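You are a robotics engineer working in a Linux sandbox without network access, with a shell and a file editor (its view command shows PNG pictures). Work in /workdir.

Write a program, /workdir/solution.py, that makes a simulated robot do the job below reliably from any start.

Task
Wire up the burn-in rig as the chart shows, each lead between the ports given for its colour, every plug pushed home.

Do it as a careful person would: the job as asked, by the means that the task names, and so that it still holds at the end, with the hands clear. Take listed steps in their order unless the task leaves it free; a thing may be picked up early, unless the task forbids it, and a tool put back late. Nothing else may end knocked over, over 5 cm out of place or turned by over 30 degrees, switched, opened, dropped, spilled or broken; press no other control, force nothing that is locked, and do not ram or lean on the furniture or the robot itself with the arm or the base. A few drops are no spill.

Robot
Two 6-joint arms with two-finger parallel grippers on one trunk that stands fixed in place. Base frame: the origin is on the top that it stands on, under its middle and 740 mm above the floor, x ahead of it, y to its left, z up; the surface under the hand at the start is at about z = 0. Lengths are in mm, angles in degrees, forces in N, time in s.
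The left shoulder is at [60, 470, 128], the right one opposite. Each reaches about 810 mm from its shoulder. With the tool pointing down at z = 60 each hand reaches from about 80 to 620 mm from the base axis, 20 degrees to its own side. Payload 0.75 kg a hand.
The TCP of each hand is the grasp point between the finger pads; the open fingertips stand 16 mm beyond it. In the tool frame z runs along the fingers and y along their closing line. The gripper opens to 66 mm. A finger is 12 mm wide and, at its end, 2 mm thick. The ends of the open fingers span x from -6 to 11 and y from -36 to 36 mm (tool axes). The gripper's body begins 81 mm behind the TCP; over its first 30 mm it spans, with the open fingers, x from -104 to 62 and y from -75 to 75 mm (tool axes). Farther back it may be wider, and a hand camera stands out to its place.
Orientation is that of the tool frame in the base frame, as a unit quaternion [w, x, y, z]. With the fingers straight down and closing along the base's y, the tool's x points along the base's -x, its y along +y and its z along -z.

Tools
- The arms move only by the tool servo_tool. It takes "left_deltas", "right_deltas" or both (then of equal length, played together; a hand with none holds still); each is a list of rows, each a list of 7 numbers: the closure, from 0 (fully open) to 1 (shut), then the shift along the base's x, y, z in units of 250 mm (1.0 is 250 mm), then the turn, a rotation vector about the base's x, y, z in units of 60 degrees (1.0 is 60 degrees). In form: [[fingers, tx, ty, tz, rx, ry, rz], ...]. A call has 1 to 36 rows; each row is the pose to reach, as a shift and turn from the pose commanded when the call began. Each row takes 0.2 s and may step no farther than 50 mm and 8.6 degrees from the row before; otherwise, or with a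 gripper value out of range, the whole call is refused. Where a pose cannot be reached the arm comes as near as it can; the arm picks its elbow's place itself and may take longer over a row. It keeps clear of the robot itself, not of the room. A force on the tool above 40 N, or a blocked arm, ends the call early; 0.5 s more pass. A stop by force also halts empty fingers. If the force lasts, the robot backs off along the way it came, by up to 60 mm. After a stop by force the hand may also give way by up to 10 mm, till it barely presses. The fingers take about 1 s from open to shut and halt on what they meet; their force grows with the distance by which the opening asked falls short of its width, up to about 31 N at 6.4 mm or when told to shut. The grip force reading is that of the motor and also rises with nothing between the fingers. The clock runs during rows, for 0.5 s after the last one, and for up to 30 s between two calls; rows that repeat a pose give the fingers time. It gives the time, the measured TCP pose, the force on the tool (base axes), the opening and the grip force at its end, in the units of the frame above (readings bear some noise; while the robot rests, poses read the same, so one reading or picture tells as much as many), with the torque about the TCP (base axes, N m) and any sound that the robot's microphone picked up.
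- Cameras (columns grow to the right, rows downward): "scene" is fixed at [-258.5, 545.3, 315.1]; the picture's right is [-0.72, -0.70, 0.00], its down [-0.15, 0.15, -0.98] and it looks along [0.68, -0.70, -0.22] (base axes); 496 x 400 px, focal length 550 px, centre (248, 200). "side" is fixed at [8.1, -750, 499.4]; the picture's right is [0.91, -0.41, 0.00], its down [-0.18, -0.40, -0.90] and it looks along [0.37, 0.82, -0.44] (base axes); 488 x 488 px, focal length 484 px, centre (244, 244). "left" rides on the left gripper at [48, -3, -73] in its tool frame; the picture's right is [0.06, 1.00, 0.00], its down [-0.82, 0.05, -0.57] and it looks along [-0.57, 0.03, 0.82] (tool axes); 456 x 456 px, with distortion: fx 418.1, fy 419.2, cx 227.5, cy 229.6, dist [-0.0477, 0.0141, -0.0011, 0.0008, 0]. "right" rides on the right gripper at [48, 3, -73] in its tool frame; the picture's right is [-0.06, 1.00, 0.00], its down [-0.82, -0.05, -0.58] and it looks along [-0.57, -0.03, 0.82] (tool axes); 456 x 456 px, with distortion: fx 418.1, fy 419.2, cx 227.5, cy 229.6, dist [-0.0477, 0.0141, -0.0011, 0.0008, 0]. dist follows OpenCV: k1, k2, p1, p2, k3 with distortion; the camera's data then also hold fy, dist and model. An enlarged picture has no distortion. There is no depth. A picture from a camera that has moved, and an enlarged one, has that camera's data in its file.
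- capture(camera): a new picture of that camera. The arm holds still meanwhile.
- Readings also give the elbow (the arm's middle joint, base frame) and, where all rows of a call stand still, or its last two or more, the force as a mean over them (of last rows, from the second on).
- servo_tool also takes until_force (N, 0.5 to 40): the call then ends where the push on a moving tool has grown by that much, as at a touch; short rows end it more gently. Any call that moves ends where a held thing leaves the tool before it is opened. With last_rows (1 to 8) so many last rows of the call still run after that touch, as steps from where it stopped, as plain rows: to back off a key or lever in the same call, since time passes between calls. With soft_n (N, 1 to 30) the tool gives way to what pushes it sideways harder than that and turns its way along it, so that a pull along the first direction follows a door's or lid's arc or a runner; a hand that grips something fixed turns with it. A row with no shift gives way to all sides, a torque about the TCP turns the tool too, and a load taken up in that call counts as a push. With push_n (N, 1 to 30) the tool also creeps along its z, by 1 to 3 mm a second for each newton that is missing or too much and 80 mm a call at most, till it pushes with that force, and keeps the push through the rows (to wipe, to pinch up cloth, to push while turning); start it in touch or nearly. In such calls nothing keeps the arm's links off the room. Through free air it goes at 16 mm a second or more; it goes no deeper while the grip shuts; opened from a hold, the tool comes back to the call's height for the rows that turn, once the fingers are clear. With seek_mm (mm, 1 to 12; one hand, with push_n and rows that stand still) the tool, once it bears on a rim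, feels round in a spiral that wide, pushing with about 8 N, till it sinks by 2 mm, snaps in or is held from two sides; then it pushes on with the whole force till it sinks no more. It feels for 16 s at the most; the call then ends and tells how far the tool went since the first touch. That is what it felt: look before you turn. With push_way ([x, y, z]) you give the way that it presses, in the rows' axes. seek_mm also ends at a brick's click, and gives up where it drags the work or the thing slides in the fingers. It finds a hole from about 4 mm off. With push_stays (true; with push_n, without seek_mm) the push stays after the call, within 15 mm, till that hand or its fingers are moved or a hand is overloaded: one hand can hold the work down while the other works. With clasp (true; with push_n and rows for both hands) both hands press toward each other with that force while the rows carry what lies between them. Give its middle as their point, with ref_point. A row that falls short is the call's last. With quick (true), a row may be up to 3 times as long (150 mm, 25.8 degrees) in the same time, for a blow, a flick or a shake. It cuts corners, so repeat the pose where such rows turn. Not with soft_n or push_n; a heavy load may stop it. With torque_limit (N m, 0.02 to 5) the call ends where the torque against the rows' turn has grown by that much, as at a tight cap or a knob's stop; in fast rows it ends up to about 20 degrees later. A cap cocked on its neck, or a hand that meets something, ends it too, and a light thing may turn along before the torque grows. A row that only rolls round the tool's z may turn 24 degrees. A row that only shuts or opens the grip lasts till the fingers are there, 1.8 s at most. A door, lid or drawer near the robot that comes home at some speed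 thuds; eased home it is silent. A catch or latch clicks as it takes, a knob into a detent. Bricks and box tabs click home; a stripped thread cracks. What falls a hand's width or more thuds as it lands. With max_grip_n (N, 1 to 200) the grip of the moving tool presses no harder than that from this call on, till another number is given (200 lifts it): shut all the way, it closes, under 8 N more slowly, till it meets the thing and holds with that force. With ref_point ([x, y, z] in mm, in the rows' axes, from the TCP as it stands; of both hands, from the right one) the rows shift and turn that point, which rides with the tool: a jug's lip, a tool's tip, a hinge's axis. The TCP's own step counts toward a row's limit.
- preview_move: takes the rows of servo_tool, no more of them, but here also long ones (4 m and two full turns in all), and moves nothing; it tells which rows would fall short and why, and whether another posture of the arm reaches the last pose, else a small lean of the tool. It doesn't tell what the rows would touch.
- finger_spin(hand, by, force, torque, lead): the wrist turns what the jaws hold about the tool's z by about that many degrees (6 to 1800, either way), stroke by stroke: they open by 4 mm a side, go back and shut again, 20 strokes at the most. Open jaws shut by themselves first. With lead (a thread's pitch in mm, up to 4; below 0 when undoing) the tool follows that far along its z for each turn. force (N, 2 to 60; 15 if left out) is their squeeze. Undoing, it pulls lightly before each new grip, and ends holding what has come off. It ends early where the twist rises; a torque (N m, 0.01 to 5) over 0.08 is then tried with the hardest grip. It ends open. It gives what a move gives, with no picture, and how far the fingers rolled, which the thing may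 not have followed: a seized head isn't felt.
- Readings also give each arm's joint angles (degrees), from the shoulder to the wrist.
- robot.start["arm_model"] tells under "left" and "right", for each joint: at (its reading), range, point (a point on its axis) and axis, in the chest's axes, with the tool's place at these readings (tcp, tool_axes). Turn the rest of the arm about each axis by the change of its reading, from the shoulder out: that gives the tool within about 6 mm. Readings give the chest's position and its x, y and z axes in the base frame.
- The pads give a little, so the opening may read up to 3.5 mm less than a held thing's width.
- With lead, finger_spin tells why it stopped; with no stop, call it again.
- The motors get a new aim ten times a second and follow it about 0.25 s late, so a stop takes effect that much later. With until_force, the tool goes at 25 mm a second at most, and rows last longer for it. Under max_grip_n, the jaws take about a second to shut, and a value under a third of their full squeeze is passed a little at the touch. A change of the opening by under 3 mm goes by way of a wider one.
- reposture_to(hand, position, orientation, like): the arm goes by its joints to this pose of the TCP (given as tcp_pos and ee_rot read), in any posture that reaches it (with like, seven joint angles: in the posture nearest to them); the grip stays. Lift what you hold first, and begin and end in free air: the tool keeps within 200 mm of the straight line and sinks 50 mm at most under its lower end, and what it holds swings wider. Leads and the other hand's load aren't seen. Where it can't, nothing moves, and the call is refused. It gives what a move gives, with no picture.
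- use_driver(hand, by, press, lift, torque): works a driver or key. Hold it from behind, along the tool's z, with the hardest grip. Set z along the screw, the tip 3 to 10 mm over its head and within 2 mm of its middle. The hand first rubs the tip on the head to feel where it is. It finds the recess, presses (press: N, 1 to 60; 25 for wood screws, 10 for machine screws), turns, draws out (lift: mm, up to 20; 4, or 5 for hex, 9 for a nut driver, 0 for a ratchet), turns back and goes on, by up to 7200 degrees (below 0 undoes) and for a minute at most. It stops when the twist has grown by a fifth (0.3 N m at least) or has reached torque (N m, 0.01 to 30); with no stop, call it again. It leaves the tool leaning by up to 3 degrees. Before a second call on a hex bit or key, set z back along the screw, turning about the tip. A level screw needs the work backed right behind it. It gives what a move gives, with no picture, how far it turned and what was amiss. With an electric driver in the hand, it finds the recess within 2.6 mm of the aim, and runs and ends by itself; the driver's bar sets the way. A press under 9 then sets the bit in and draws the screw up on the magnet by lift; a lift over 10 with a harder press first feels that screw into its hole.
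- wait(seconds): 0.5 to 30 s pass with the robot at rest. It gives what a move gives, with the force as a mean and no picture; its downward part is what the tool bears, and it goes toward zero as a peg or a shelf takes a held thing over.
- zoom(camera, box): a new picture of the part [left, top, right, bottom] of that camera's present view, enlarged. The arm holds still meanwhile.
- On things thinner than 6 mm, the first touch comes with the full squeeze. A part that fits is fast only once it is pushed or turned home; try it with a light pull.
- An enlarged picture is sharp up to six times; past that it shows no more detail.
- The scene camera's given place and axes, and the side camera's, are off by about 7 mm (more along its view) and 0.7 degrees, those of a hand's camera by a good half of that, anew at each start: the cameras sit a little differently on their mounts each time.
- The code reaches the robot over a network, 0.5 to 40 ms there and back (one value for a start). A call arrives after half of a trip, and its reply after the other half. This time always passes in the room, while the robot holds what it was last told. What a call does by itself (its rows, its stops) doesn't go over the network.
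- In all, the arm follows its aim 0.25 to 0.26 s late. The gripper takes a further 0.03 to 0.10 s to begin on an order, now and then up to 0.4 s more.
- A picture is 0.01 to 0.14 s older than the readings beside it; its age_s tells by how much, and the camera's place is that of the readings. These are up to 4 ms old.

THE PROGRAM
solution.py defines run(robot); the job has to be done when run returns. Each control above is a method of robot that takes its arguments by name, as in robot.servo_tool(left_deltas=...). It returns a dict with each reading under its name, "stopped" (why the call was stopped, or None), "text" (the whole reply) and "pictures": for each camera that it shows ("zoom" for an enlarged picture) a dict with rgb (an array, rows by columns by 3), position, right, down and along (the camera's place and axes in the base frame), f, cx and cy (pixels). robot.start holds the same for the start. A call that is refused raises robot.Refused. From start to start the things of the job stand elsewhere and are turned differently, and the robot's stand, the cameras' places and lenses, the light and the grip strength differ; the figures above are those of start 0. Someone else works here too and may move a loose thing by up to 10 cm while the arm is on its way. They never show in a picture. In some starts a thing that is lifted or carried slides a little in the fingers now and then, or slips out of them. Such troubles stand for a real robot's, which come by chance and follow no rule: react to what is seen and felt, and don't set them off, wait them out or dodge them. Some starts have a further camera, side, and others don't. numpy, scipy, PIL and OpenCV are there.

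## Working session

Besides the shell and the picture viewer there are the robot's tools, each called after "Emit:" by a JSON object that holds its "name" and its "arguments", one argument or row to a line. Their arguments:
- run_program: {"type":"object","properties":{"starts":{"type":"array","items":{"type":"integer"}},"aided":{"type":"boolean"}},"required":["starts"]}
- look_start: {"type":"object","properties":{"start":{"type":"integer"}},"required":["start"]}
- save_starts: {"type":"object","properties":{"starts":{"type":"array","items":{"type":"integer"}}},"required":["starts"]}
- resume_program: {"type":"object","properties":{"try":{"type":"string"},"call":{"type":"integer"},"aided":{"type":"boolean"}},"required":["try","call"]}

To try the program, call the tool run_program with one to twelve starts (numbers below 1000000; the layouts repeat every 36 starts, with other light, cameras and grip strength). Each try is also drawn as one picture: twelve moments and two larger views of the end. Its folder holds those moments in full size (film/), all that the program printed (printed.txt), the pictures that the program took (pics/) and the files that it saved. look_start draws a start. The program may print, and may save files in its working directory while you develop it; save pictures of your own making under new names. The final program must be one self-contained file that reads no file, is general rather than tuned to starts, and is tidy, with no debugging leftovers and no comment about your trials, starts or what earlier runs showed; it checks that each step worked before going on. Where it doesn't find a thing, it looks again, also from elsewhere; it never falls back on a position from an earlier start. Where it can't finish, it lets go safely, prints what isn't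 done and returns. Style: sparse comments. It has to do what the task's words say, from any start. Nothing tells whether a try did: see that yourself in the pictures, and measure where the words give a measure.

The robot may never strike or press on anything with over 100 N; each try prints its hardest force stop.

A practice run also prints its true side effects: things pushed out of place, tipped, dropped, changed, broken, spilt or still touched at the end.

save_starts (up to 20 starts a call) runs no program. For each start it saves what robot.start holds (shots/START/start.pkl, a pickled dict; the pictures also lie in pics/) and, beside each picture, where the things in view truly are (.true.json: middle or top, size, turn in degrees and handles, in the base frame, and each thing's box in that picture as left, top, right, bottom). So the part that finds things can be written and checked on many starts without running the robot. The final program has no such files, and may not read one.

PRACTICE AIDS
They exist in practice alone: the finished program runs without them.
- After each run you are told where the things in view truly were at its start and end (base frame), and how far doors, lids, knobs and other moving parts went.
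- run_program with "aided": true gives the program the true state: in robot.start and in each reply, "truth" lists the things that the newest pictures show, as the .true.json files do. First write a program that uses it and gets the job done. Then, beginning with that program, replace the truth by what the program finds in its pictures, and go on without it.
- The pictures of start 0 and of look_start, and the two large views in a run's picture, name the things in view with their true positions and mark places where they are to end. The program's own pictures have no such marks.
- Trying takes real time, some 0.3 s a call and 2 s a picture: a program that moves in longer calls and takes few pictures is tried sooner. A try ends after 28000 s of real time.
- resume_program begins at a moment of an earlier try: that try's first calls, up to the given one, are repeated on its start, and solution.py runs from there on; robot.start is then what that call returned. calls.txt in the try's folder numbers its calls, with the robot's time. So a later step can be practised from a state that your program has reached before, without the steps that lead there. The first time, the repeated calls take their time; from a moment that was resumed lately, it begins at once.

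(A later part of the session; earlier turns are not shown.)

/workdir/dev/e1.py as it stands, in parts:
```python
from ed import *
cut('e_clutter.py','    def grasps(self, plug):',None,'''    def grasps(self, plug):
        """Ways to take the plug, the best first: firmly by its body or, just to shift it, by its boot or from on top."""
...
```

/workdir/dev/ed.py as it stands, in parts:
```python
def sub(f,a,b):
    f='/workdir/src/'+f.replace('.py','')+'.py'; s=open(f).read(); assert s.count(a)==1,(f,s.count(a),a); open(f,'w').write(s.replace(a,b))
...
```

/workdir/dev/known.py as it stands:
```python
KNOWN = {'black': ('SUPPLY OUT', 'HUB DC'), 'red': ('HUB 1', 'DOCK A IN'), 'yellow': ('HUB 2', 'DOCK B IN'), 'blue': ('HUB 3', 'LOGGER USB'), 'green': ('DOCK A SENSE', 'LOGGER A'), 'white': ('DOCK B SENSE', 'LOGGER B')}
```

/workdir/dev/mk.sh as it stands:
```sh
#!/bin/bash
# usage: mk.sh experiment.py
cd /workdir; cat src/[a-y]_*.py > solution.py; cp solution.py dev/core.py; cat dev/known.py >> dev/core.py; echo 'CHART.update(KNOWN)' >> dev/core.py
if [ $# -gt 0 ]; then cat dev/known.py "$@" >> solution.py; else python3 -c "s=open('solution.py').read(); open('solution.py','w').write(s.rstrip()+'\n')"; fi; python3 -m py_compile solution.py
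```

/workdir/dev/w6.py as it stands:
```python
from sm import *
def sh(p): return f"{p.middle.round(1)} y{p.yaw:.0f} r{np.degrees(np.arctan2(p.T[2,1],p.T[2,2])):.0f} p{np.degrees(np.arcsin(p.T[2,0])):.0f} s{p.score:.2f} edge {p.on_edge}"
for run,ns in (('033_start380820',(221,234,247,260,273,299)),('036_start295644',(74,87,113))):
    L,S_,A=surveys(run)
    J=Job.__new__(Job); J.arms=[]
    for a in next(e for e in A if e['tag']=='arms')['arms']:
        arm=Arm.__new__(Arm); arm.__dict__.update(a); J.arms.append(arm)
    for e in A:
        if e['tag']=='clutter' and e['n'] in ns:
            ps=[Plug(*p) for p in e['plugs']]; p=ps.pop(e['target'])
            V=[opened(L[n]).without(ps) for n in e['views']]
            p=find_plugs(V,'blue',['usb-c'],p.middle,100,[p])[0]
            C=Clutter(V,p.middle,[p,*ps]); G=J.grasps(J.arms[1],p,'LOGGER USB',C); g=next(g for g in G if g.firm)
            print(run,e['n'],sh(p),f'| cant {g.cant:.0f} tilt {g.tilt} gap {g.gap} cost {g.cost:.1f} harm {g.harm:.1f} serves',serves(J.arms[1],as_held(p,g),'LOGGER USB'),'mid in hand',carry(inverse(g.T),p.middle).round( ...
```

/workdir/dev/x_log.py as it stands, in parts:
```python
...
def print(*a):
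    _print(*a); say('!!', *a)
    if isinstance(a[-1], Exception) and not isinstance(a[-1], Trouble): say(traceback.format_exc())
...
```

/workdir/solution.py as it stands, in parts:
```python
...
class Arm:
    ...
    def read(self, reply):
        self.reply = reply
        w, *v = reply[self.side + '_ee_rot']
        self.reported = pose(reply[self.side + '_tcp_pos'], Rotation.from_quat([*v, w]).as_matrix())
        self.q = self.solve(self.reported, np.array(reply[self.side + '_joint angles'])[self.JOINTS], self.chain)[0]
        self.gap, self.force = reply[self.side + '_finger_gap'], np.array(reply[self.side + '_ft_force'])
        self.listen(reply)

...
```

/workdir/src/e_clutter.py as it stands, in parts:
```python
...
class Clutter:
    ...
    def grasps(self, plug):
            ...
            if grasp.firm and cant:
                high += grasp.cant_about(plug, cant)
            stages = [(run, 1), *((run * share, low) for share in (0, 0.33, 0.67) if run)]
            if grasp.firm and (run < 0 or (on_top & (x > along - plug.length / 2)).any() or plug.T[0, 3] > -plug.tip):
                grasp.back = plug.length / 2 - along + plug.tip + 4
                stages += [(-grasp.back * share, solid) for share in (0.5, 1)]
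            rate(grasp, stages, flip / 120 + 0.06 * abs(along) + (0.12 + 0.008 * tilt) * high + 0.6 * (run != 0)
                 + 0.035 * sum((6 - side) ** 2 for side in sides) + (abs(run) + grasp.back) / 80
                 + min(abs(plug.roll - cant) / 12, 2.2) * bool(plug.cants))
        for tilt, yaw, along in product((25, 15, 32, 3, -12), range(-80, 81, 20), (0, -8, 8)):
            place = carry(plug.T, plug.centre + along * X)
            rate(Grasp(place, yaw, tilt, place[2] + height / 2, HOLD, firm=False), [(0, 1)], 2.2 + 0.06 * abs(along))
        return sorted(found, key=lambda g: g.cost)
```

```bash
cd /workdir && sed -n 1,290p src/g_job.py
```

```text
def squared(plug, gap):
    """A plug in the hand's frame once the pads have closed on it, or None if they have closed on something else."""
    slack = -0.2 if 'usb' in plug.kind else 0.3
    fits = [k for k, size in ((1, plug.width), (2, plug.height)) if -2 < gap - size < slack]
    if not fits:
        return None
    k = max(fits, key=lambda k: abs(plug.T[1, k]))
    ahead = unit(plug.T[:3, 0] * [1, 0, 1])
    side = Y * np.sign(-ahead[0])
    R = np.transpose([ahead, side, np.cross(ahead, side)]) @ turn(X * 90 * (k == 2 and 'usb' in plug.kind))
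    return plug.at(pose(plug.middle * [1, 0, 1] - R @ plug.centre, R))


def takes(arm, grasp):
    return headroom(grasp.T, grasp.gap, 3) > -1 and arm.reaches(grasp.T, above(grasp.T))


def serves(arm, held, port):
    """Whether the arm can plug in what it holds like this."""
    T = socket(port) @ inverse(held.T)
    return (held.T[1, 1] > 0.7 and headroom(T, 25, 3) > 0
            and arm.reaches(moved(T, 6 * X), moved(T, [-45, 0, CARRY_Z - PORT_Z])))


def as_held(plug, grasp):
    return squared(plug.at(inverse(grasp.T) @ plug.T), plug.breadth - 1)


class Job:
    BLOCKED = 2.2
    # middle and reach of the bench
    WHOLE = (-200, 10), 460
    # shifts of a plug: to nudge it clear, to park it out of another lead's way, to bring it within reach of an arm
    NUDGES = np.array([s for s in product((-25, 0, 25, 50), (-40, -22, 0, 22, 40), [0]) if any(s)], float)
    PARKS = lattice((-35, 0, 30, 60), np.arange(-120, 121, 15))
    RELAYS = lattice(np.arange(-130, 181, 22), np.arange(-300, 301, 15))
    # what each hand's camera looks at to cover the bench: x, y, distance, lean, yaw
    STATIONS = {'left': [(-90, 120, 300, 35, -25), (-210, 100, 360, 15, -35), (-190, 290, 360, 12, -10),
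                         (-80, 290, 300, 30, 15)],
                'right': [(-90, -20, 300, 35, 25), (-220, -60, 360, 12, 20), (-220, -250, 360, 15, -40),
                          (-90, -290, 300, 28, -15), (-90, -150, 300, 30, 0)]}

    def __init__(self, robot):
        self.robot, self.bench = robot, Bench()
        self.arms = [Arm(robot, 'left'), Arm(robot, 'right')]
        self.out = list(self.arms)
        self.tries, self.doubts = dict.fromkeys(PORTS, 0), dict.fromkeys(PORTS, 0)
        self.surveyed, self.doubted, self.searches, self.pressed = False, None, 0, []
        self.chance = np.random.default_rng(0)
        # a fit that has too little to go on ends in one of the last three
        self.faults = Trouble, robot.Refused, ValueError, LookupError, cv2.error

    def use(self, arm):
        """Take the other arm out of the way."""
        others, self.out = [a for a in self.out if a is not arm], list(self.arms)
        for other in others:
            other.travel(other.base @ pose([260, 390 * other.sign, 220], attitude(0)))
        self.out = [arm]

    def nearest(self, place):
        return sorted(self.arms, key=lambda arm: -arm.sign * carry(inverse(arm.base), place)[1])

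    def view_from(self, arm, T, seated=False):
        arm.travel(T)
        return arm.look().without([] if seated else self.bench.seated.values())

    def sweep(self, arm, stations, seated=False, z=5):
        """A picture for each station, from as near its direction as the arm can come."""
        self.use(arm)
        arm.opening, views = GAP, []
        changes = sorted(product(range(0, 31, 6), range(-75, 76, 15)), key=lambda c: 2.5 * c[0] + abs(c[1]))
        for x, y, distance, lean, yaw in stations:
            poses = (arm.vantage(np.array([x, y, z]), distance, lean + a, yaw + b) for a, b in changes)
            T = next((T for T in poses if T is not None), None)
            if T is not None:
                views.append(self.view_from(arm, T, seated))
        return views

    def begin(self):
        """Calibrate both arms against the rig, and their cameras against their fingers."""
        first = {arm: [arm.look(self.robot.start['pictures'][arm.side])] for arm in self.arms}
        for arm, views in first.items():
            for x, y, tilt in ((300, 150, 10), (260, 120, 20), (300, 220, 5), (340, 130, -5), (240, 180, 15)):
                if not arm.fixes:
                    arm.move(pose([x, y * arm.sign, 200], attitude(tilt)), hold=1)
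                    views.append(arm.look())
            if not arm.fixes:
                raise Trouble('the rig was not found')
        for arm, views in first.items():
            y = carry(arm.base, [400, 0, 0])[1] + arm.sign * np.array([130, 0, 150, 240, 190])
            for extra in (0, 12, -12):
                views += self.sweep(arm, zip((-60, -90, -150, -80, -40), y, (200, 300, 340, 280, 170),
                                             (52, 38, 25, 30, 25), arm.sign * np.array([-10, -35, 0, 25, -50]) + extra))
                if arm.find_fingers(views):
                    break

    def read_chart(self):
        """Look along the back of the rig until every name on the chart has been read."""
        entries = []
        for (z, lean), y in product(((140, 65), (90, 52), (190, 72)), (-150, -70, 120, 200, 280, 30, -230)):
            for view in self.sweep(self.nearest([0, y, 0])[0], [(130 + 0.36 * z, y, 410, lean, 0)], z=z):
                entries += chart_entries(view)
            if chart := wiring(entries):
                return CHART.update(chart)
        raise Trouble('the chart could not be read')

    def survey(self):
        """Look the bench over. A missing plug is sought at each lump of its colour, and next time from elsewhere."""
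        bench, views = self.bench, []
        shift = np.array([(0, 0, 0, 0, 0), (45, -40, -50, 20, 15), (-70, 70, 40, -8, -20)][self.searches % 3])
        for arm in sorted(self.arms, key=lambda a: a not in self.out):
            views += self.sweep(arm, self.STATIONS[arm.side] + shift * [1, arm.sign, 1, 1, arm.sign])
        bench.note(views, *self.WHOLE)
        for colour in bench.missing():
            places = blobs([view.without(bench.loose) for view in views], colour, *self.WHOLE)
            for place in places[:2 + self.searches]:
                if colour in bench.missing():
                    with suppress(Unseen):
                        self.close_ups(self.nearest(place)[0], place, (0, 60, -60)[self.searches % 3])
        bench.follow_cables(views)
        self.surveyed, self.searches = True, self.searches + 1 if bench.missing() else 0
        return views

    def close_ups(self, arm, place, facing):
        """Three pictures of a place from directions far enough apart to show how high things lie."""
        self.use(arm)
        options = [(attitude(lean, yaw)[:, 2], yaw, arm.vantage(place, 175, lean, yaw))
                   for lean in (8, 22, 35, 47, 58) for yaw in range(-120, 121, 20)]
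        options = [o for o in options if o[2] is not None]
        if len(options) < 3:
            raise Unseen
        rays, yaws = np.array([o[0] for o in options]), np.array([o[1] for o in options])
        triples = np.array(list(combinations(range(len(options)), 3)))
        a, b, c = rays[triples.T]
        spread = norm(np.cross(b - a, c - a)) / norm(np.array([b - a, c - b, a - c])).max(0)
        merit = 4 * np.minimum(spread, 0.5) + rays[triples, 2].mean(1) * -1.5 - np.ptp(yaws[triples], axis=1) / 400
        merit += (rays[triples] @ attitude(25, facing)[:, 2]).max(1)
        chosen = sorted(triples[merit.argmax()], key=lambda k: yaws[k])
        if abs(yaws[chosen[0]] - facing) < abs(yaws[chosen[2]] - facing):
            chosen.reverse()
        arm.opening = GAP
        views = [self.view_from(arm, options[k][2]) for k in chosen]
        self.bench.note(views, place, 100)
        return views

    def inspect(self, arm, plug):
        """The plug as it lies now, and what is around it."""
        for _ in range(2):
            views, before = self.close_ups(arm, plug.middle - 6 * plug.T[:3, 0], plug.yaw), plug
            alike = [p for p in self.bench.loose if (p.colour, p.kind) == (plug.colour, plug.kind)]
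            plug = min(alike, key=lambda p: norm(p.middle - before.middle), default=None)
            if plug is None:
                break
            if norm(plug.middle - before.middle) < 25:
                return plug, Clutter(views, plug.middle - 6 * plug.T[:3, 0], self.bench.plugs())
            if len(self.bench.open_ports(plug.colour)) == 2:
                break
        raise Unseen

    def direct_arm(self, plug, port, arms=None):
        """An arm that can both take the plug and plug it in, if there is one."""
        for tilt, arm in product((25, 32, 15, 3), arms or self.nearest((plug.middle + socket(port)[:3, 3]) / 2)):
            grasp = Grasp(plug.middle, plug.yaw, tilt)
            if takes(arm, grasp) and serves(arm, as_held(plug, grasp), port):
                return arm
        return None

    def fetching_arm(self, plug):
        """The nearest arm that can take the plug at all."""
        arms = self.nearest(plug.middle)
        return next((arm for flip, arm, tilt in product((0, 180), arms, (25, 32, 15, 3))
                     if takes(arm, Grasp(plug.middle, plug.yaw + flip, tilt))), arms[0])

    def handy(self, plug, port):
        """Whether one arm could take a plug from here to its port, even if it came to lie a little differently."""
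        return all(self.direct_arm(plug.at(moved(plug.T, [6, y, 0, 0, 0, -y])), port) for y in (-10, 10))

    def first_move(self, layout, lead):
        """Which plug goes in first, and where. A woven lead may draw into a knot, so its longer move comes last."""
        def cost(strain, moves, _):
            plug, port = moves[0]
            return (strain + 0.6 * sum(not self.direct_arm(*move) for move in moves)
                    + woven * norm(plug.middle - seated_in(port).middle) / 75)

        woven = any(abs(layout.under[lead.colour, o.colour][0]) > 1 for o in layout.others(lead) if not o.loose)
        return min(lead.ways, key=lambda way: cost(*way))[1][0]

    def plan(self):
        """The plug to move next, its port, and the shifts to choose from if it is only to be laid elsewhere."""
        layout = self.bench.layout()
        outlook = {lead: cost + 2 * len(lead.loose) + 0.5 * max(sum(map(self.tries.get, CHART[lead.colour])) - 8, 0)
                   for lead, cost in layout.outlook.items()}
        lead, best = min(outlook, key=outlook.get), (0.9, None)
        if len(lead.loose) == 2 and layout.outlook[lead] > 1.2:
            for plug, port in (move for other in outlook for move in other.errands):
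                for _, ease, laid in layout.places(plug, self.PARKS)[:5]:
                    ease -= 0.8 * self.tries[port]
                    if ease > best[0]:
                        ease -= 0.7 * (self.handy(plug, port) and not self.handy(laid, port))
                        best = max(best, (ease, (plug, port, self.PARKS)), key=lambda offer: offer[0])
        if best[1]:
            return best[1]
        plug, port = self.first_move(layout, lead)
        taut = any(norm(p.tail - seated_in(port).tail) > LEAD - 20 for p in lead.loose if p is not plug)
        return plug, port, self.RELAYS if taut and not self.tries[port] else None

    def step(self):
        """Bring one plug nearer to its port."""
        plug, port, shifts = self.plan()
        self.tries[port] += 1
        arm = self.direct_arm(plug, port) or self.fetching_arm(plug)
        plug, clutter = self.inspect(arm, plug)
        if (self.direct_arm(plug, port) or arm) is not arm and not self.direct_arm(plug, port, [arm]):
            arm = self.direct_arm(plug, port)
            plug, clutter = self.inspect(arm, plug)
        grasps, doubt = self.grasps(arm, plug, port, clutter), self.doubts[port]
        grasp = next((g for g in grasps if g.firm), None)
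        blocked = grasp is None or grasp.harm + doubt > self.BLOCKED
        if blocked:
            grasp = min(grasps, key=lambda g: g.cost + g.firm * max(doubt, 0) + min(doubt, 0) * self.chance.random())
        self.confirm(arm, plug, grasp)
        self.surveyed, self.doubts[port] = False, min(doubt, 0) - 0.8 if blocked else max(doubt, 0) + 1.2
        self.straddle(arm, plug, grasp)
        if blocked:
            return self.nudge(arm, plug, grasp)
        held = self.pick(arm, plug, grasp)
        self.doubts[port] = 0
        if shifts is None and serves(arm, held, port) and self.plug_in(arm, held, port):
            self.bench.move(plug, seated_in(port))
            self.let_go(arm)
            self.surveyed = bool(self.bench.open_ports(plug.colour))
        else:
            self.lay_down(arm, plug, held, port, self.RELAYS if shifts is None else shifts)

    def grasps(self, arm, plug, port, clutter):
        """The grasps that this arm can make, the best first. Those from which it can plug in count as better."""
        tried, found = set(), []
        for grasp in clutter.grasps(plug):
            kind = grasp.yaw, grasp.tilt, grasp.cant, grasp.firm
            entry = moved(grasp.T, grasp.run * turn(Z * plug.yaw)[:, 0])
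            if kind not in tried and min(headroom(T, grasp.gap, 3) for T in (entry, grasp.T)) > -1:
                tried.add(kind)
                if takes(arm, grasp):
                    found.append(grasp)
        if not found:
            raise Trouble(f'there is no way to get at the {plug.colour} plug')
        return sorted(found, key=lambda g: g.cost + 1.5 * (not serves(arm, as_held(plug, g), port)))

    def confirm(self, arm, plug, grasp):
        """Look from just above that the plug is still there, unless it has since been found in the same place."""
        arm.opening = grasp.gap + 14
        now = plug.fitted([self.view_from(arm, above(grasp.T), seated=True)], [3, 3, 0.3, 1, 1, 6])
        shifted = now.match < 0.3 or norm((now.middle - plug.middle) @ plug.T[:3, :3] / [5, 2.5, 5]) > 1
        if shifted and (self.doubted is None or norm(self.doubted.middle - plug.middle) > 2):
            self.doubted = plug
            raise Unseen

    def descend(self, arm, T):
        """Says whether the fingers got all the way down."""
        way = T[:3, 2]
        near = moved(T, -14 * way)
        arm.move(near, speed=45)
        for _ in range(3):
            if abs(between(arm.hand, near)[:3] @ T[:3, 1]) < 0.8:
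                break
            arm.arrive(near, way)
        arm.move(T, speed=18, touch=4)
        high = between(T, arm.hand)[2]
        if abs(high) > 1.2 and (high < 3.8 or arm.force[2] < 3):
            arm.arrive(T, way, 3)
        return between(T, arm.hand)[2] < 3.8

    def straddle(self, arm, plug, grasp):
        """Bring the open fingers down around a plug; wider, if one of them lands on it."""
        entry = moved(grasp.T, grasp.run * turn(Z * plug.yaw)[:, 0])
        if grasp.run:
            arm.move(above(entry), speed=80)
        for wider in (0, 3.2, 6.4):
            arm.opening = grasp.gap + wider
            if self.descend(arm, entry):
                break
        if grasp.run:
            arm.move(grasp.T, speed=20, touch=4)

    def pick(self, arm, plug, grasp):
        """Grip and lift the plug. Gives it with its pose in the hand's frame."""
        # a light touch shows whether a cable is caught too; if so, take hold above it
        light = max(plug.breadth - 1.5, 9)
        arm.grip(light)
        if arm.gap > plug.breadth + 0.6:
```

```bash
cd /workdir && sed -n 290,560p src/g_job.py
```

```text
        if arm.gap > plug.breadth + 0.6:
            arm.grip(grasp.gap + 2)
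            for _ in range(3):
                if abs(arm.arrive(moved(grasp.T, max(plug.middle[2] - grasp.low - 0.5, 1.5) * Z), Z, 2)[2]) < 0.7:
                    break
            arm.grip(light)
        if arm.gap > plug.breadth + 0.6:
            raise Trouble(f'something is caught with the {plug.colour} plug')
        arm.grip(HOLD)
        held = squared(plug.at(inverse(arm.hand) @ plug.T), arm.gap)
        if not held:
            raise Trouble(f'the fingers closed to {arm.gap} mm on the {plug.colour} plug')
        ahead = turn(Z * plug.yaw)[:, 0]
        back = grasp.back and not self.bench.tautens(plug.middle, -grasp.back * ahead)
        clear = moved(arm.hand, -grasp.back * ahead + 1.5 * Z if back else -6 * ahead + 8 * Z)
        arm.move(clear, moved(clear, 28 * Z), speed=50)
        return held

    def in_hand(self, arm, held):
        """Look where the plug sits in the fingers, and correct held by that. Gives the picture, or None if unsure."""
        if arm.gap < 6:
            raise Trouble(f'the {held.colour} plug slipped out of the fingers')
        view = arm.look()
        view.hide_only_pads(arm.gap)
        expected = held.at(view.hand @ held.T)

        def merit(fit):
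            """Only a very good match is believed if it means that the plug has slid far."""
            slip = inverse(expected.T) @ fit.T
            x, _, z = abs(carry(slip, held.tip * X) - held.tip * X)
            return fit.match + fit.match ** 8 / 2 - 0.02 * x - 0.05 * z - 0.015 * abs(turn_of(slip[:3, :3])[1])

        guesses = [expected.at(expected.shifted(np.array([4 * slide, 0, slide, 0, pitch, 0])))
                   for pitch, slide in product((0, -14, 14), (0, -1, 1))]
        plug = max((guess.fitted([view], [1.5, 0.5, 1, 1, 6, 1], (3, 1.5, 0.8)) for guess in guesses), key=merit)
        # in the shade of the fingers white looks like the mat
        if plug.match < 0.45 or plug.fill < 0.8 and plug.colour != 'white':
            return None
        held.T = inverse(view.hand) @ plug.T
        return view

    def push(self, arm, held, mouth):
        """Put the tip in the mouth of a port and press until the plug snaps home. Says whether it did."""
        def hand_at(x):
            return moved(mouth, x * X) @ inverse(held.T)

        def tip():
            return carry(arm.hand @ held.T, held.tip * X) - mouth[:3, 3]

        arm.heard.discard('snap')
        for slack in np.linspace(0.6, 1.4, 9):
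            arm.arrive(hand_at(-held.tip - 2), X)
            if abs(tip()[1:]).max() < slack:
                arm.move(hand_at(4 - held.tip), speed=10, touch=0)
                if norm(tip()[1:]) < 1.9 or tip()[0] > 3.2:
                    break
        else:
            return False
        for force in (3, 6, 9, 12, 15):
            before = tip()[0]
            arm.press(hand_at(min(before - held.tip + 4, 2)), force * X)
            if 'snap' in arm.heard:
                # the snap comes a little short of home
                arm.press(hand_at(2), max(force + 2, 9) * X)
                return True
            on_rim = tip()[0] - before < 0.5 and before < 1 and force > 3
            if on_rim or tip()[0] > held.tip + 4.5:
                break
        return False

    def plug_in(self, arm, held, port):
        """Says whether the plug is now home; if not, it is still in the hand."""
        def hand_at(x, z=0):
            return moved(socket(port), [x, 0, z]) @ inverse(held.T)

        mark = next(m for m in MARKS if m.name == port)
        arm.travel(hand_at(-45, CARRY_Z - PORT_Z), speed=120, above=CARRY_Z - 5)
        arm.move(hand_at(-held.tip - 24), hand_at(-held.tip - 14), speed=60, hold=1)
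        for offset in ((0, 0, 0), (0, 0, 0.9), (0, 0, -0.9), (0, 1, 0), (0, -1, 0)):
            view = self.in_hand(arm, held)
            if view is None or headroom(hand_at(0), arm.gap, 0) < 0 or arm.posture(hand_at(3), elbow=25) is None:
                break
            mouth = moved(socket(port), offset)
            uv, score = mark.find(view, 10)
            if score > 0.7:
                steps = view.px(mark.place + mark.axes) - view.px(mark.place)
                mouth = moved(mouth, np.linalg.solve(steps.T, uv - view.px(mark.place)) @ mark.axes)
            if self.push(arm, held, mouth):
                return True
            arm.move(hand_at(-held.tip - 14), speed=30, hold=1)
        arm.move(moved(arm.hand, [-15, 0, 25]), speed=60)
        return False

    def let_go(self, arm):
        """Ease off, open the fingers a little and draw them back."""
        if arm.opening <= max(HOLD, arm.gap - 0.5):
            arm.send([moved(arm.command, between(arm.command, arm.aim(arm.q, np.zeros(6))) * s) for s in (0.5, 1)])
            arm.grip(arm.gap + 9)
        T = arm.hand
        if T[2, 3] < 70:
            arm.move(moved(T, -16 * T[:3, 2]), above(T), speed=70)

    def lay_down(self, arm, plug, held, port, shifts):
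        """Lay the plug in a clear place, if possible one from where an arm can take it to its port."""
        def hand_for(laid):
            # a plug on edge is tipped over, one way or the other
            rolls = (0,) if abs(held.T[1, 1]) > 0.7 else (54, 126)[::(-1) ** self.tries[port]]
            poses = (laid.T @ pose(R=turn(Y * plug.dip) @ turn(X * roll)) @ inverse(held.T) for roll in rolls)
            poses = (moved(T, Z * max(1.5, 1.5 - headroom(T, arm.gap + 9))) for T in poses)
            return next((T for T in poses if T[2, 3] < 35 and arm.reaches(T, moved(T, CARRY_Z * Z))), None)

        best, goal = np.inf, None
        for cost, _, laid in self.bench.layout().places(plug, shifts):
            if cost < best and hand_for(laid) is not None:
                cost += 0 if self.handy(laid, port) else 0.7 if shifts is self.PARKS else 4
                if cost < best:
                    best, goal = cost, laid
        if goal is None:
            raise Trouble(f'there is no place to lay the {plug.colour} plug')
        T = hand_for(goal)
        arm.travel(moved(T, (CARRY_Z - 5) * Z), speed=120, above=CARRY_Z - 5)
        arm.move(moved(T, 13 * Z), speed=90)
        arm.move(T, speed=30)
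        self.bench.move(plug, goal)
        self.let_go(arm)

    def nudge(self, arm, plug, grasp):
        """Slide the plug a little way aside, so that it comes free of what lies on or against it."""
        layout = self.bench.layout()
        lead = layout.leads[plug.colour]

        def cost(shift):
            laid, passing = (plug.at(moved(plug.T, shift * share)) for share in (1, 0.4))
            return (sum(other.hinders(laid) for other in layout.others(lead)) + lead.after(plug, laid).strain
                    + sum(crowds(p, passing) * (3 if p.port else 0.7) for p in self.bench.plugs() if p is not plug)
                    + 9 * ramp(abs(laid.middle[:2] - [-155, 20]), np.array([85, 300]), np.array([185, 450])).sum()
                    + norm(shift) / 100 + self.chance.random() / 3)

        arm.grip(plug.breadth - 2 if grasp.firm else HOLD)
        start = moved(grasp.T, (-6 if grasp.gap == HOLD else 1.5) * Z)
        for shift in sorted(self.NUDGES, key=cost):
            T = moved(start, shift)
            if headroom(T, arm.gap + 9) > 0 and arm.reaches(T, above(T)) and not self.bench.tautens(plug.middle, shift):
                arm.move(start, T, speed=35, touch=0)
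                arm.move(moved(grasp.T, shift + 2 * Z), speed=20, touch=0)
                self.bench.move(plug, plug.at(moved(plug.T, shift)))
                break
        self.let_go(arm)

    def check(self, ports):
        """Look at these ports again. Says whether all their plugs were home."""
        verdicts = []
        for box in list(SHADES)[::1 if self.arms[0] in self.out else -1]:
            row = [port for port in PORTS if port.startswith(box) and port in ports]
            for pair in (row[k:k + 2] for k in range(0, len(row), 2)):
                y = np.mean([PORTS[port][1] for port in pair])
                arm = self.nearest([0, y, 0])[0]
                stations = [(-25, y, 190, 15, -30 * arm.sign), (-15, y, 190, 42, 10 * arm.sign)]
                views = self.sweep(arm, stations, seated=True)
                verdicts += [self.check_port(arm, port, views) for port in pair]
        return all(verdicts)

    def check_port(self, arm, port, views):
        """Says whether the plug was home. One that stands out, is askew or is hard to see is gripped and pressed in."""
        bench, home = self.bench, seated_in(port)
        guesses = (home.at(home.T @ pose(x * X, turn(Z * yaw))) for x in (0, -6) for yaw in (0, -12, 12, -22, 22))
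        plug = max((guess.fitted(views, [2, 0.5, 0.2, 3, 4, 5]) for guess in guesses), key=lambda p: p.score)
        hole = max((mark.find(view, 4)[1] for mark in MARKS if mark.name == port for view in views), default=0)
        seen, presses = plug.score > 0.5, self.pressed.count(port)
        there = seen or port in bench.seated and hole < 0.8
        snug = plug.T[0, 3] > -0.6 - presses and abs(plug.T[1:3, 0]).max() < 0.105 + 0.03 * presses ** 2
        if there and port in bench.seated and (snug if seen else presses):
            return True
        if there and self.press_in(arm, port, plug if seen else home, views):
            bench.loose = [p for p in bench.loose if p.colour != home.colour or norm(p.middle - home.middle) > 15]
            bench.seated[port] = seated_in(port)
        elif bench.seated.pop(port, None):
            self.surveyed = False
        return False

    def press_in(self, arm, port, plug, views):
        """Says whether there was a plug to press."""
        others = [p for p in self.bench.plugs() if norm(p.middle - plug.middle) > 15]
        clutter = Clutter(views, plug.middle, [plug, *others])
        grasp = min(self.grasps(arm, plug, port, clutter), key=lambda g: g.cost + 50 * (not g.firm))
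        arm.opening = grasp.gap
        arm.travel(above(grasp.T))
        self.pressed.append(port)
        self.straddle(arm, plug, grasp)
        arm.grip(HOLD)
        there = arm.gap > plug.height - 2
        if there:
            goal = socket(port) @ inverse(plug.T) @ arm.hand
            arm.move(goal, speed=8, touch=0)
            for force in (5, 9, 12):
                arm.press(goal, force * X)
        self.let_go(arm)
        return there

    def recover(self):
        """Put down whatever a hand still holds."""
        self.surveyed = False
        for arm in self.arms:
            if arm.opening == HOLD and headroom(arm.hand, arm.gap) > 8:
                T = moved(arm.hand, min(-70 - arm.hand[0, 3], 0) * X)
                with suppress(*self.faults):
                    arm.move(T, moved(T, (6 - headroom(T, arm.gap + 9)) * Z), speed=50)
            with suppress(*self.faults):
                self.let_go(arm)

    def run(self):
        """Says whether every plug was seen to be home in the end."""
        self.begin()
        self.read_chart()
        for _ in range(120):
            try:
                if any('pop' in arm.heard for arm in self.arms):
                    for arm in self.arms:
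                        arm.heard.clear()
                    self.pressed.clear()
                    self.check(list(self.bench.seated))
                elif len(self.bench.seated) == len(PORTS):
                    if self.check(PORTS) and not any('pop' in arm.heard for arm in self.arms):
                        return True
                elif not self.surveyed:
                    self.survey()
                elif self.bench.loose:
                    self.step()
                elif self.searches < 9:
                    self.check(PORTS.keys() - self.bench.seated)
                    self.surveyed = False
                else:
                    break
            except Unseen:
                self.surveyed = False
            except self.faults as trouble:
                print('Trying again:', trouble)
                self.recover()
        return False


def run(robot):
    job, done = Job(robot), False
    try:
        done = job.run()
        job.use(None)
    except job.faults as trouble:
        print('Stopped:', trouble)
        job.recover()
    if not done:
        todo = [f'no plug in {port}' for port in PORTS if port not in job.bench.seated]
        print('Not done:', ', '.join(todo) or 'the last check of the plugs')
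```

```bash
cd /workdir/dev && python3 - <<'E'
from ed import *
sub('e_clutter.py', "min(abs(plug.roll - cant) / 30, 1.2) * bool(plug.cants))", "min(abs(plug.roll - cant) / 12, 2.2) * bool(plug.cants))")
E
grep -n "plug.roll - cant" ../src/e_clutter.py; cat ed.py; cd .. && dev/mk.sh && cd dev && time python3 w6.py
```

```text
132:                 + min(abs(plug.roll - cant) / 12, 2.2) * bool(plug.cants))
def sub(f,a,b):
    f='/workdir/src/'+f.replace('.py','')+'.py'; s=open(f).read(); assert s.count(a)==1,(f,s.count(a),a); open(f,'w').write(s.replace(a,b))
def cut(f,a,b,new):
    f='/workdir/src/'+f.replace('.py','')+'.py'; s=open(f).read(); i=s.index(a); j=s.index(b,i) if b else len(s); open(f,'w').write(s[:i]+new+s[j:])
033_start380820 221 [-128.2 -211.7    8.1] y-5 r141 p1 s0.95 edge False | cant -30 tilt 3 gap 23 cost 1.4 harm 0.0 serves True mid in hand [ 3.3  1.  14.2] room 1.0
033_start380820 234 [-125.4 -199.4    7.4] y3 r152 p-0 s0.93 edge False | cant -28 tilt 3 gap 23 cost 0.8 harm 0.0 serves True mid in hand [ 3.2  1.  14.7] room 1.0
033_start380820 247 [-124.5 -187.7    8. ] y9 r-31 p-1 s0.94 edge False | cant -30 tilt 25 gap 23 cost 0.9 harm 0.0 serves True mid in hand [ 3.4  1.  16.2] room 1.0
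033_start380820 260 [-145.2 -188.9    7.9] y9 r-38 p0 s0.94 edge False | cant -30 tilt 3 gap 23 cost 1.4 harm 0.0 serves True mid in hand [ 3.3  1.  14.3] room 1.0
033_start380820 273 [-144.9 -177.2    8. ] y19 r-36 p0 s0.90 edge False | cant -24 tilt 25 gap 21.5 cost 1.8 harm 0.2 serves True mid in hand [ 2.6  1.8 14.8] room 1.0
033_start380820 299 [ -62.5 -138.1    8.8] y-2 r-0 p-18 s0.89 edge False | cant 0 tilt 25 gap 25 cost 0.8 harm 0.8 serves True mid in hand [ 2.6  0.  14.2] room 4.6
036_start295644 74 [-109.3  -99.    13.3] y-34 r76 p-32 s0.84 edge False | cant 0 tilt 3 gap 25 cost 2.2 harm 0.0 serves True mid in hand [ 3.2  0.  12.1] room 9.1
036_start295644 87 [-104.6  -89.7   13.7] y-31 r77 p-33 s0.94 edge False | cant 0 tilt 3 gap 25 cost 2.2 harm 0.0 serves True mid in hand [ 3.2  0.  12.1] room 9.5
036_start295644 113 [ -94.3 -103.1   11.4] y-18 r55 p-16 s0.91 edge False | cant 0 tilt 25 gap 25 cost 2.2 harm 0.0 serves True mid in hand [ 2.6  0.  14.2] room 7.2
real	0m38.921s
user	0m39.916s
sys	0m1.236s
```

```bash
cd /workdir && diff -r old/src_b src
```

```text
diff -r old/src_b/d_plug.py src/d_plug.py
12c12,18
<         self.on_edge = 'usb' in kind and abs(T[2, 1]) > 0.7
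---
>         self.dip = 30 * (T[2, 0] < -0.35)
>         # the hand cants with a flat plug that is rolled; the higher and steeper the plug, the farther it can
>         self.roll = wrap(2 * np.degrees(np.arctan2(*T[2, 1:3]))) / 2 * ('usb' in kind)
>         limit = min(6 + 3 * self.middle[2], 45) + self.dip / 3
>         self.on_edge = 'usb' in kind and abs(self.roll) > limit + 24
>         rolled = abs(self.roll) > 22 and not self.on_edge
>         self.cants = {np.sign(self.roll) * min(abs(self.roll) - less, limit) for less in (0, 12, 22) if rolled}
130,133c136,140
< def spot(views, colour, kind, place, roll, lift):
<     """The best match for a plug near a place, lift mm above the bench, and how good it is."""
<     plug = Plug(colour, kind, np.eye(4))
<     z = abs(turn(X * roll)[2]) @ plug.core + plug.radius
---
> def spot(views, colour, kind, place, lean, lift):
>     """The best match for a plug that leans like this near a place, lift mm above the bench, and how good it is."""
>     plug = Plug(colour, kind, pose(R=lean))
>     z, rise = abs(lean[2]) @ plug.core + plug.radius, (plug.tail - plug.middle)[2]
>     levels = np.linspace(min(1.5 - z, rise), max(z - 1.5, rise), 3 + int(abs(rise) / 2.5))
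147,148c154,155
<         rays = grid[:, None] + (rays / rays[:, 2:])[:, None, None] * np.linspace(-z + 1.5, z - 1.5, 3)[:, None]
<         gap = plug.clearance(rays @ turn(X * roll)).min(-1)
---
>         rays = grid[:, None] + (rays / rays[:, 2:])[:, None, None] * levels[:, None]
>         gap = plug.clearance((rays - plug.centre) @ lean + plug.centre).min(-1)
157c164
<     return plug.at(pose(shifts[j] - turns[k] @ plug.centre, turns[k] @ turn(X * roll))), score[k, j] / weight
---
>     return plug.at(pose(shifts[j] - turns[k] @ plug.middle, turns[k] @ lean)), score[k, j] / weight
181c188,189
<     return plug.fitted(best_views(views, plug.middle), [5, 5, 2, 8, 4, 10])
---
>     steep = abs(plug.T[2, 0]) > 0.4
>     return plug.fitted(best_views(views, plug.middle), [5, 5, 5, 10, 10, 10] if steep else [5, 5, 2, 8, 4, 10])
184,189c192,204
< def candidates(views, colour, kinds, middle, reach, known):
<     """Batches of plugs that the views may show: those known, those lying at a lump of the colour, those propped up."""
<     yield [refitted(views, plug) for plug in known if plug.kind in kinds]
<     askew = (0, 45, 90, 135)
<     for (lift, rolls), place in product([(0, (0, 90)), (3, askew), (11, askew)], blobs(views, colour, middle, reach)):
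<         spots = [spot(best_views(views, place), colour, kind, place, roll, lift)
---
> def likeliest(views, colour, kinds, middle, reach, known, taken):
>     """The best match, if any, among the known plugs, else among plugs lying, propped or hanging at lumps of colour."""
>     def fits(plugs):
>         plugs = (refitted(views, plug) for plug in plugs)
>         return [p for p in plugs if p.score > 0.3 and all(norm(p.middle - q.middle) > 9 for q in taken)]
> 
>     found, askew = fits(p for p in known if p.kind in kinds), (0, 45, 90, 135)
>     stances = (0, 0, (0, 90)), (3, 0, askew), (11, 0, askew), (3, 32, askew), (5, 55, askew), (6, -30, askew)
>     places = [] if any(p.score > 0.78 for p in found) else blobs(views, colour, middle, reach)
>     for (lift, dip, rolls), place in product(stances, places):
>         if any(p.score > (0.55 if dip else 0.78) for p in found):
>             break
>         spots = [spot(best_views(views, place), colour, kind, place, turn(Y * dip) @ turn(X * roll), lift)
191c206,210
<         yield [refitted(views, plug) for plug, score in spots if score > 0.3]
---
>         found += fits(plug for plug, score in spots if score > 0.3)
>     best = max(found, key=lambda p: p.score, default=None)
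>     if best and 'usb' in best.kind and best.middle[2] > best.height / 2 + 1.5:
>         found += fits(best.at(best.T @ pose(R=turn(X * roll))) for roll in (-35, 35))
>     return max(found, key=lambda p: p.score, default=None)
197,206c216,218
<     while kinds:
<         found = []
<         for batch in candidates(rest, colour, kinds, middle, reach, known):
<             found += [p for p in batch if p.score > 0.3 and all(norm(p.middle - q.middle) > 9 for q in plugs)]
<             if any(plug.score > 0.78 for plug in found):
<                 break
<         if not found:
<             break
<         plugs.append(max(found, key=lambda p: p.score))
<         kinds.remove(plugs[-1].kind)
---
>     while kinds and (plug := likeliest(rest, colour, kinds, middle, reach, known, plugs)):
>         plugs.append(plug)
>         kinds.remove(plug.kind)
diff -r old/src_b/e_clutter.py src/e_clutter.py
49c49,56
<         self.firm, self.back, self.harm, self.cost = firm, 0, 0, 0
---
>         self.firm, self.cant, self.back, self.harm, self.cost = firm, 0, 0, 0, 0
> 
>     def cant_about(self, plug, cant):
>         """Roll about a plug, and draw back till the lower fingertip clears the bench. Says how far back."""
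>         T = pose(plug.middle, turn(cant * plug.T[:3, 0])) @ pose(-plug.middle) @ self.T
>         back = max(1 - carry(T, finger_points(self.gap, [0]))[:, 2].min(), 0) / -T[2, 2]
>         self.T, self.cant = moved(T, -back * T[:3, 2]), cant
>         return back
100c107,108
<         tilts, boot = (3, 10) if plug.on_edge else (25, 15, 32, 3), -plug.length / 2 - 9
---
>         tilts = (3, 10) if plug.on_edge else (3, -12, 15) if plug.dip else (25, 15, 32, 3)
>         boot = -plug.length / 2 - 9
111c119,120
<         for tilt, flip, (along, high, run), *sides in product(tilts, (0, 180), spots, *[(6, 4, 2.5, 1)] * 2):
---
>         choices = product(tilts, (0, 180), plug.cants | {0}, spots, *[(6, 4, 2.5, 1)] * 2)
>         for tilt, flip, cant, (along, high, run), *sides in choices:
114a124,125
>             if grasp.firm and cant:
>                 high += grasp.cant_about(plug, cant)
120c131,132
<                  + 0.035 * sum((6 - side) ** 2 for side in sides) + (abs(run) + grasp.back) / 80)
---
>                  + 0.035 * sum((6 - side) ** 2 for side in sides) + (abs(run) + grasp.back) / 80
>                  + min(abs(plug.roll - cant) / 12, 2.2) * bool(plug.cants))
diff -r old/src_b/g_job.py src/g_job.py
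177a178,187
>     def first_move(self, layout, lead):
>         """Which plug goes in first, and where. A woven lead may draw into a knot, so its longer move comes last."""
>         def cost(strain, moves, _):
>             plug, port = moves[0]
>             return (strain + 0.6 * sum(not self.direct_arm(*move) for move in moves)
>                     + woven * norm(plug.middle - seated_in(port).middle) / 75)
> 
>         woven = any(abs(layout.under[lead.colour, o.colour][0]) > 1 for o in layout.others(lead) if not o.loose)
>         return min(lead.ways, key=lambda way: cost(*way))[1][0]
> 
193,194c203
<         _, moves, _ = min(lead.ways, key=lambda way: way[0] + 0.6 * sum(not self.direct_arm(*move) for move in way[1]))
<         plug, port = moves[0]
---
>         plug, port = self.first_move(layout, lead)
230c239,240
<             kind, entry = (grasp.yaw, grasp.tilt, grasp.firm), moved(grasp.T, grasp.run * turn(Z * plug.yaw)[:, 0])
---
>             kind = grasp.yaw, grasp.tilt, grasp.cant, grasp.firm
>             entry = moved(grasp.T, grasp.run * turn(Z * plug.yaw)[:, 0])
278c288,289
<         arm.grip(plug.breadth - 1.5)
---
>         light = max(plug.breadth - 1.5, 9)
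>         arm.grip(light)
284c295
<             arm.grip(plug.breadth - 1.5)
---
>             arm.grip(light)
386c397
<             poses = (laid.shifted(np.array([0, 0, 0, roll, 0, 0])) @ inverse(held.T) for roll in rolls)
---
>             poses = (laid.T @ pose(R=turn(Y * plug.dip) @ turn(X * roll)) @ inverse(held.T) for roll in rolls)
449c460
<         snug = plug.T[0, 3] > -0.6 - presses and abs(plug.yaw) < 6 + 5 * presses
---
>         snug = plug.T[0, 3] > -0.6 - presses and abs(plug.T[1:3, 0]).max() < 0.105 + 0.03 * presses ** 2
470,473c481,485
<         root = plug.T[:3, 3]
<         goal = pose(root + max(-root[0], 0) * X, turn(-plug.yaw * Z)) @ pose(-root) @ arm.hand
<         for force in (5, 9, 12) if there else ():
<             arm.press(goal, force * X)
---
>         if there:
>             goal = socket(port) @ inverse(plug.T) @ arm.hand
>             arm.move(goal, speed=8, touch=0)
>             for force in (5, 9, 12):
>                 arm.press(goal, force * X)
```

```bash
cd /workdir && dev/mk.sh && md5sum solution.py && wc -l solution.py && awk 'length>120{print FILENAME": "FNR": "length}' solution.py; python3 -m pyflakes solution.py 2>&1 | head; grep -n "print(\|open(\|pickle\|imwrite\|KNOWN\|truth" solution.py; python3 - <<'E'
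import ast,re,collections
s=open('/workdir/solution.py').read()
t=ast.parse(s)
names=set()
for n in ast.walk(t):
    if isinstance(n,(ast.FunctionDef,ast.ClassDef)): names.add(n.name)
    if isinstance(n,ast.Name) and isinstance(n.ctx,ast.Store): names.add(n.id)
    if isinstance(n,ast.Attribute) and isinstance(n.ctx,ast.Store): names.add(n.attr)
    if isinstance(n,ast.alias): names.add((n.asname or n.name).split('.')[0])
for n in sorted(names):
    if len(re.findall(r'\b'+n+r'\b',s))<2: print('unused',n)
import random
random.seed(20261223)
first=[12,3,25,29,30,32]
rest=[k for k in range(36) if k not in first]; random.shuffle(rest)
L=first+rest
S=[36*random.randrange(1000,27000)+k for k in L]
print(S[:12],[x%36 for x in S[:12]]);print(S[12:24],[x%36 for x in S[12:24]]);print(S[24:],[x%36 for x in S[24:]])
E
cp solution.py old/solution_final_c.py; rm -rf old/src_c; cp -r src old/src_c
```

```text
64d40179593c3bf4d57e8d8048163f7a  solution.py
1924 solution.py
python3.13: No module named pyflakes
1909:                print('Trying again:', trouble)
1920:        print('Stopped:', trouble)
1924:        print('Not done:', ', '.join(todo) or 'the last check of the plugs')
[440328, 922467, 123721, 878645, 900642, 245732, 333735, 841832, 534880, 399322, 644056, 61834] [12, 3, 25, 29, 30, 32, 15, 8, 28, 10, 16, 22]
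[150271, 796645, 915602, 616700, 125789, 774335, 588653, 39225, 72625, 577404, 286665, 715257] [7, 1, 14, 20, 5, 11, 17, 21, 13, 0, 33, 9]
[459531, 797910, 531535, 384288, 917428, 775394, 336742, 158978, 905435, 109422, 61327, 733739] [27, 6, 31, 24, 4, 26, 34, 2, 35, 18, 19, 23]
```

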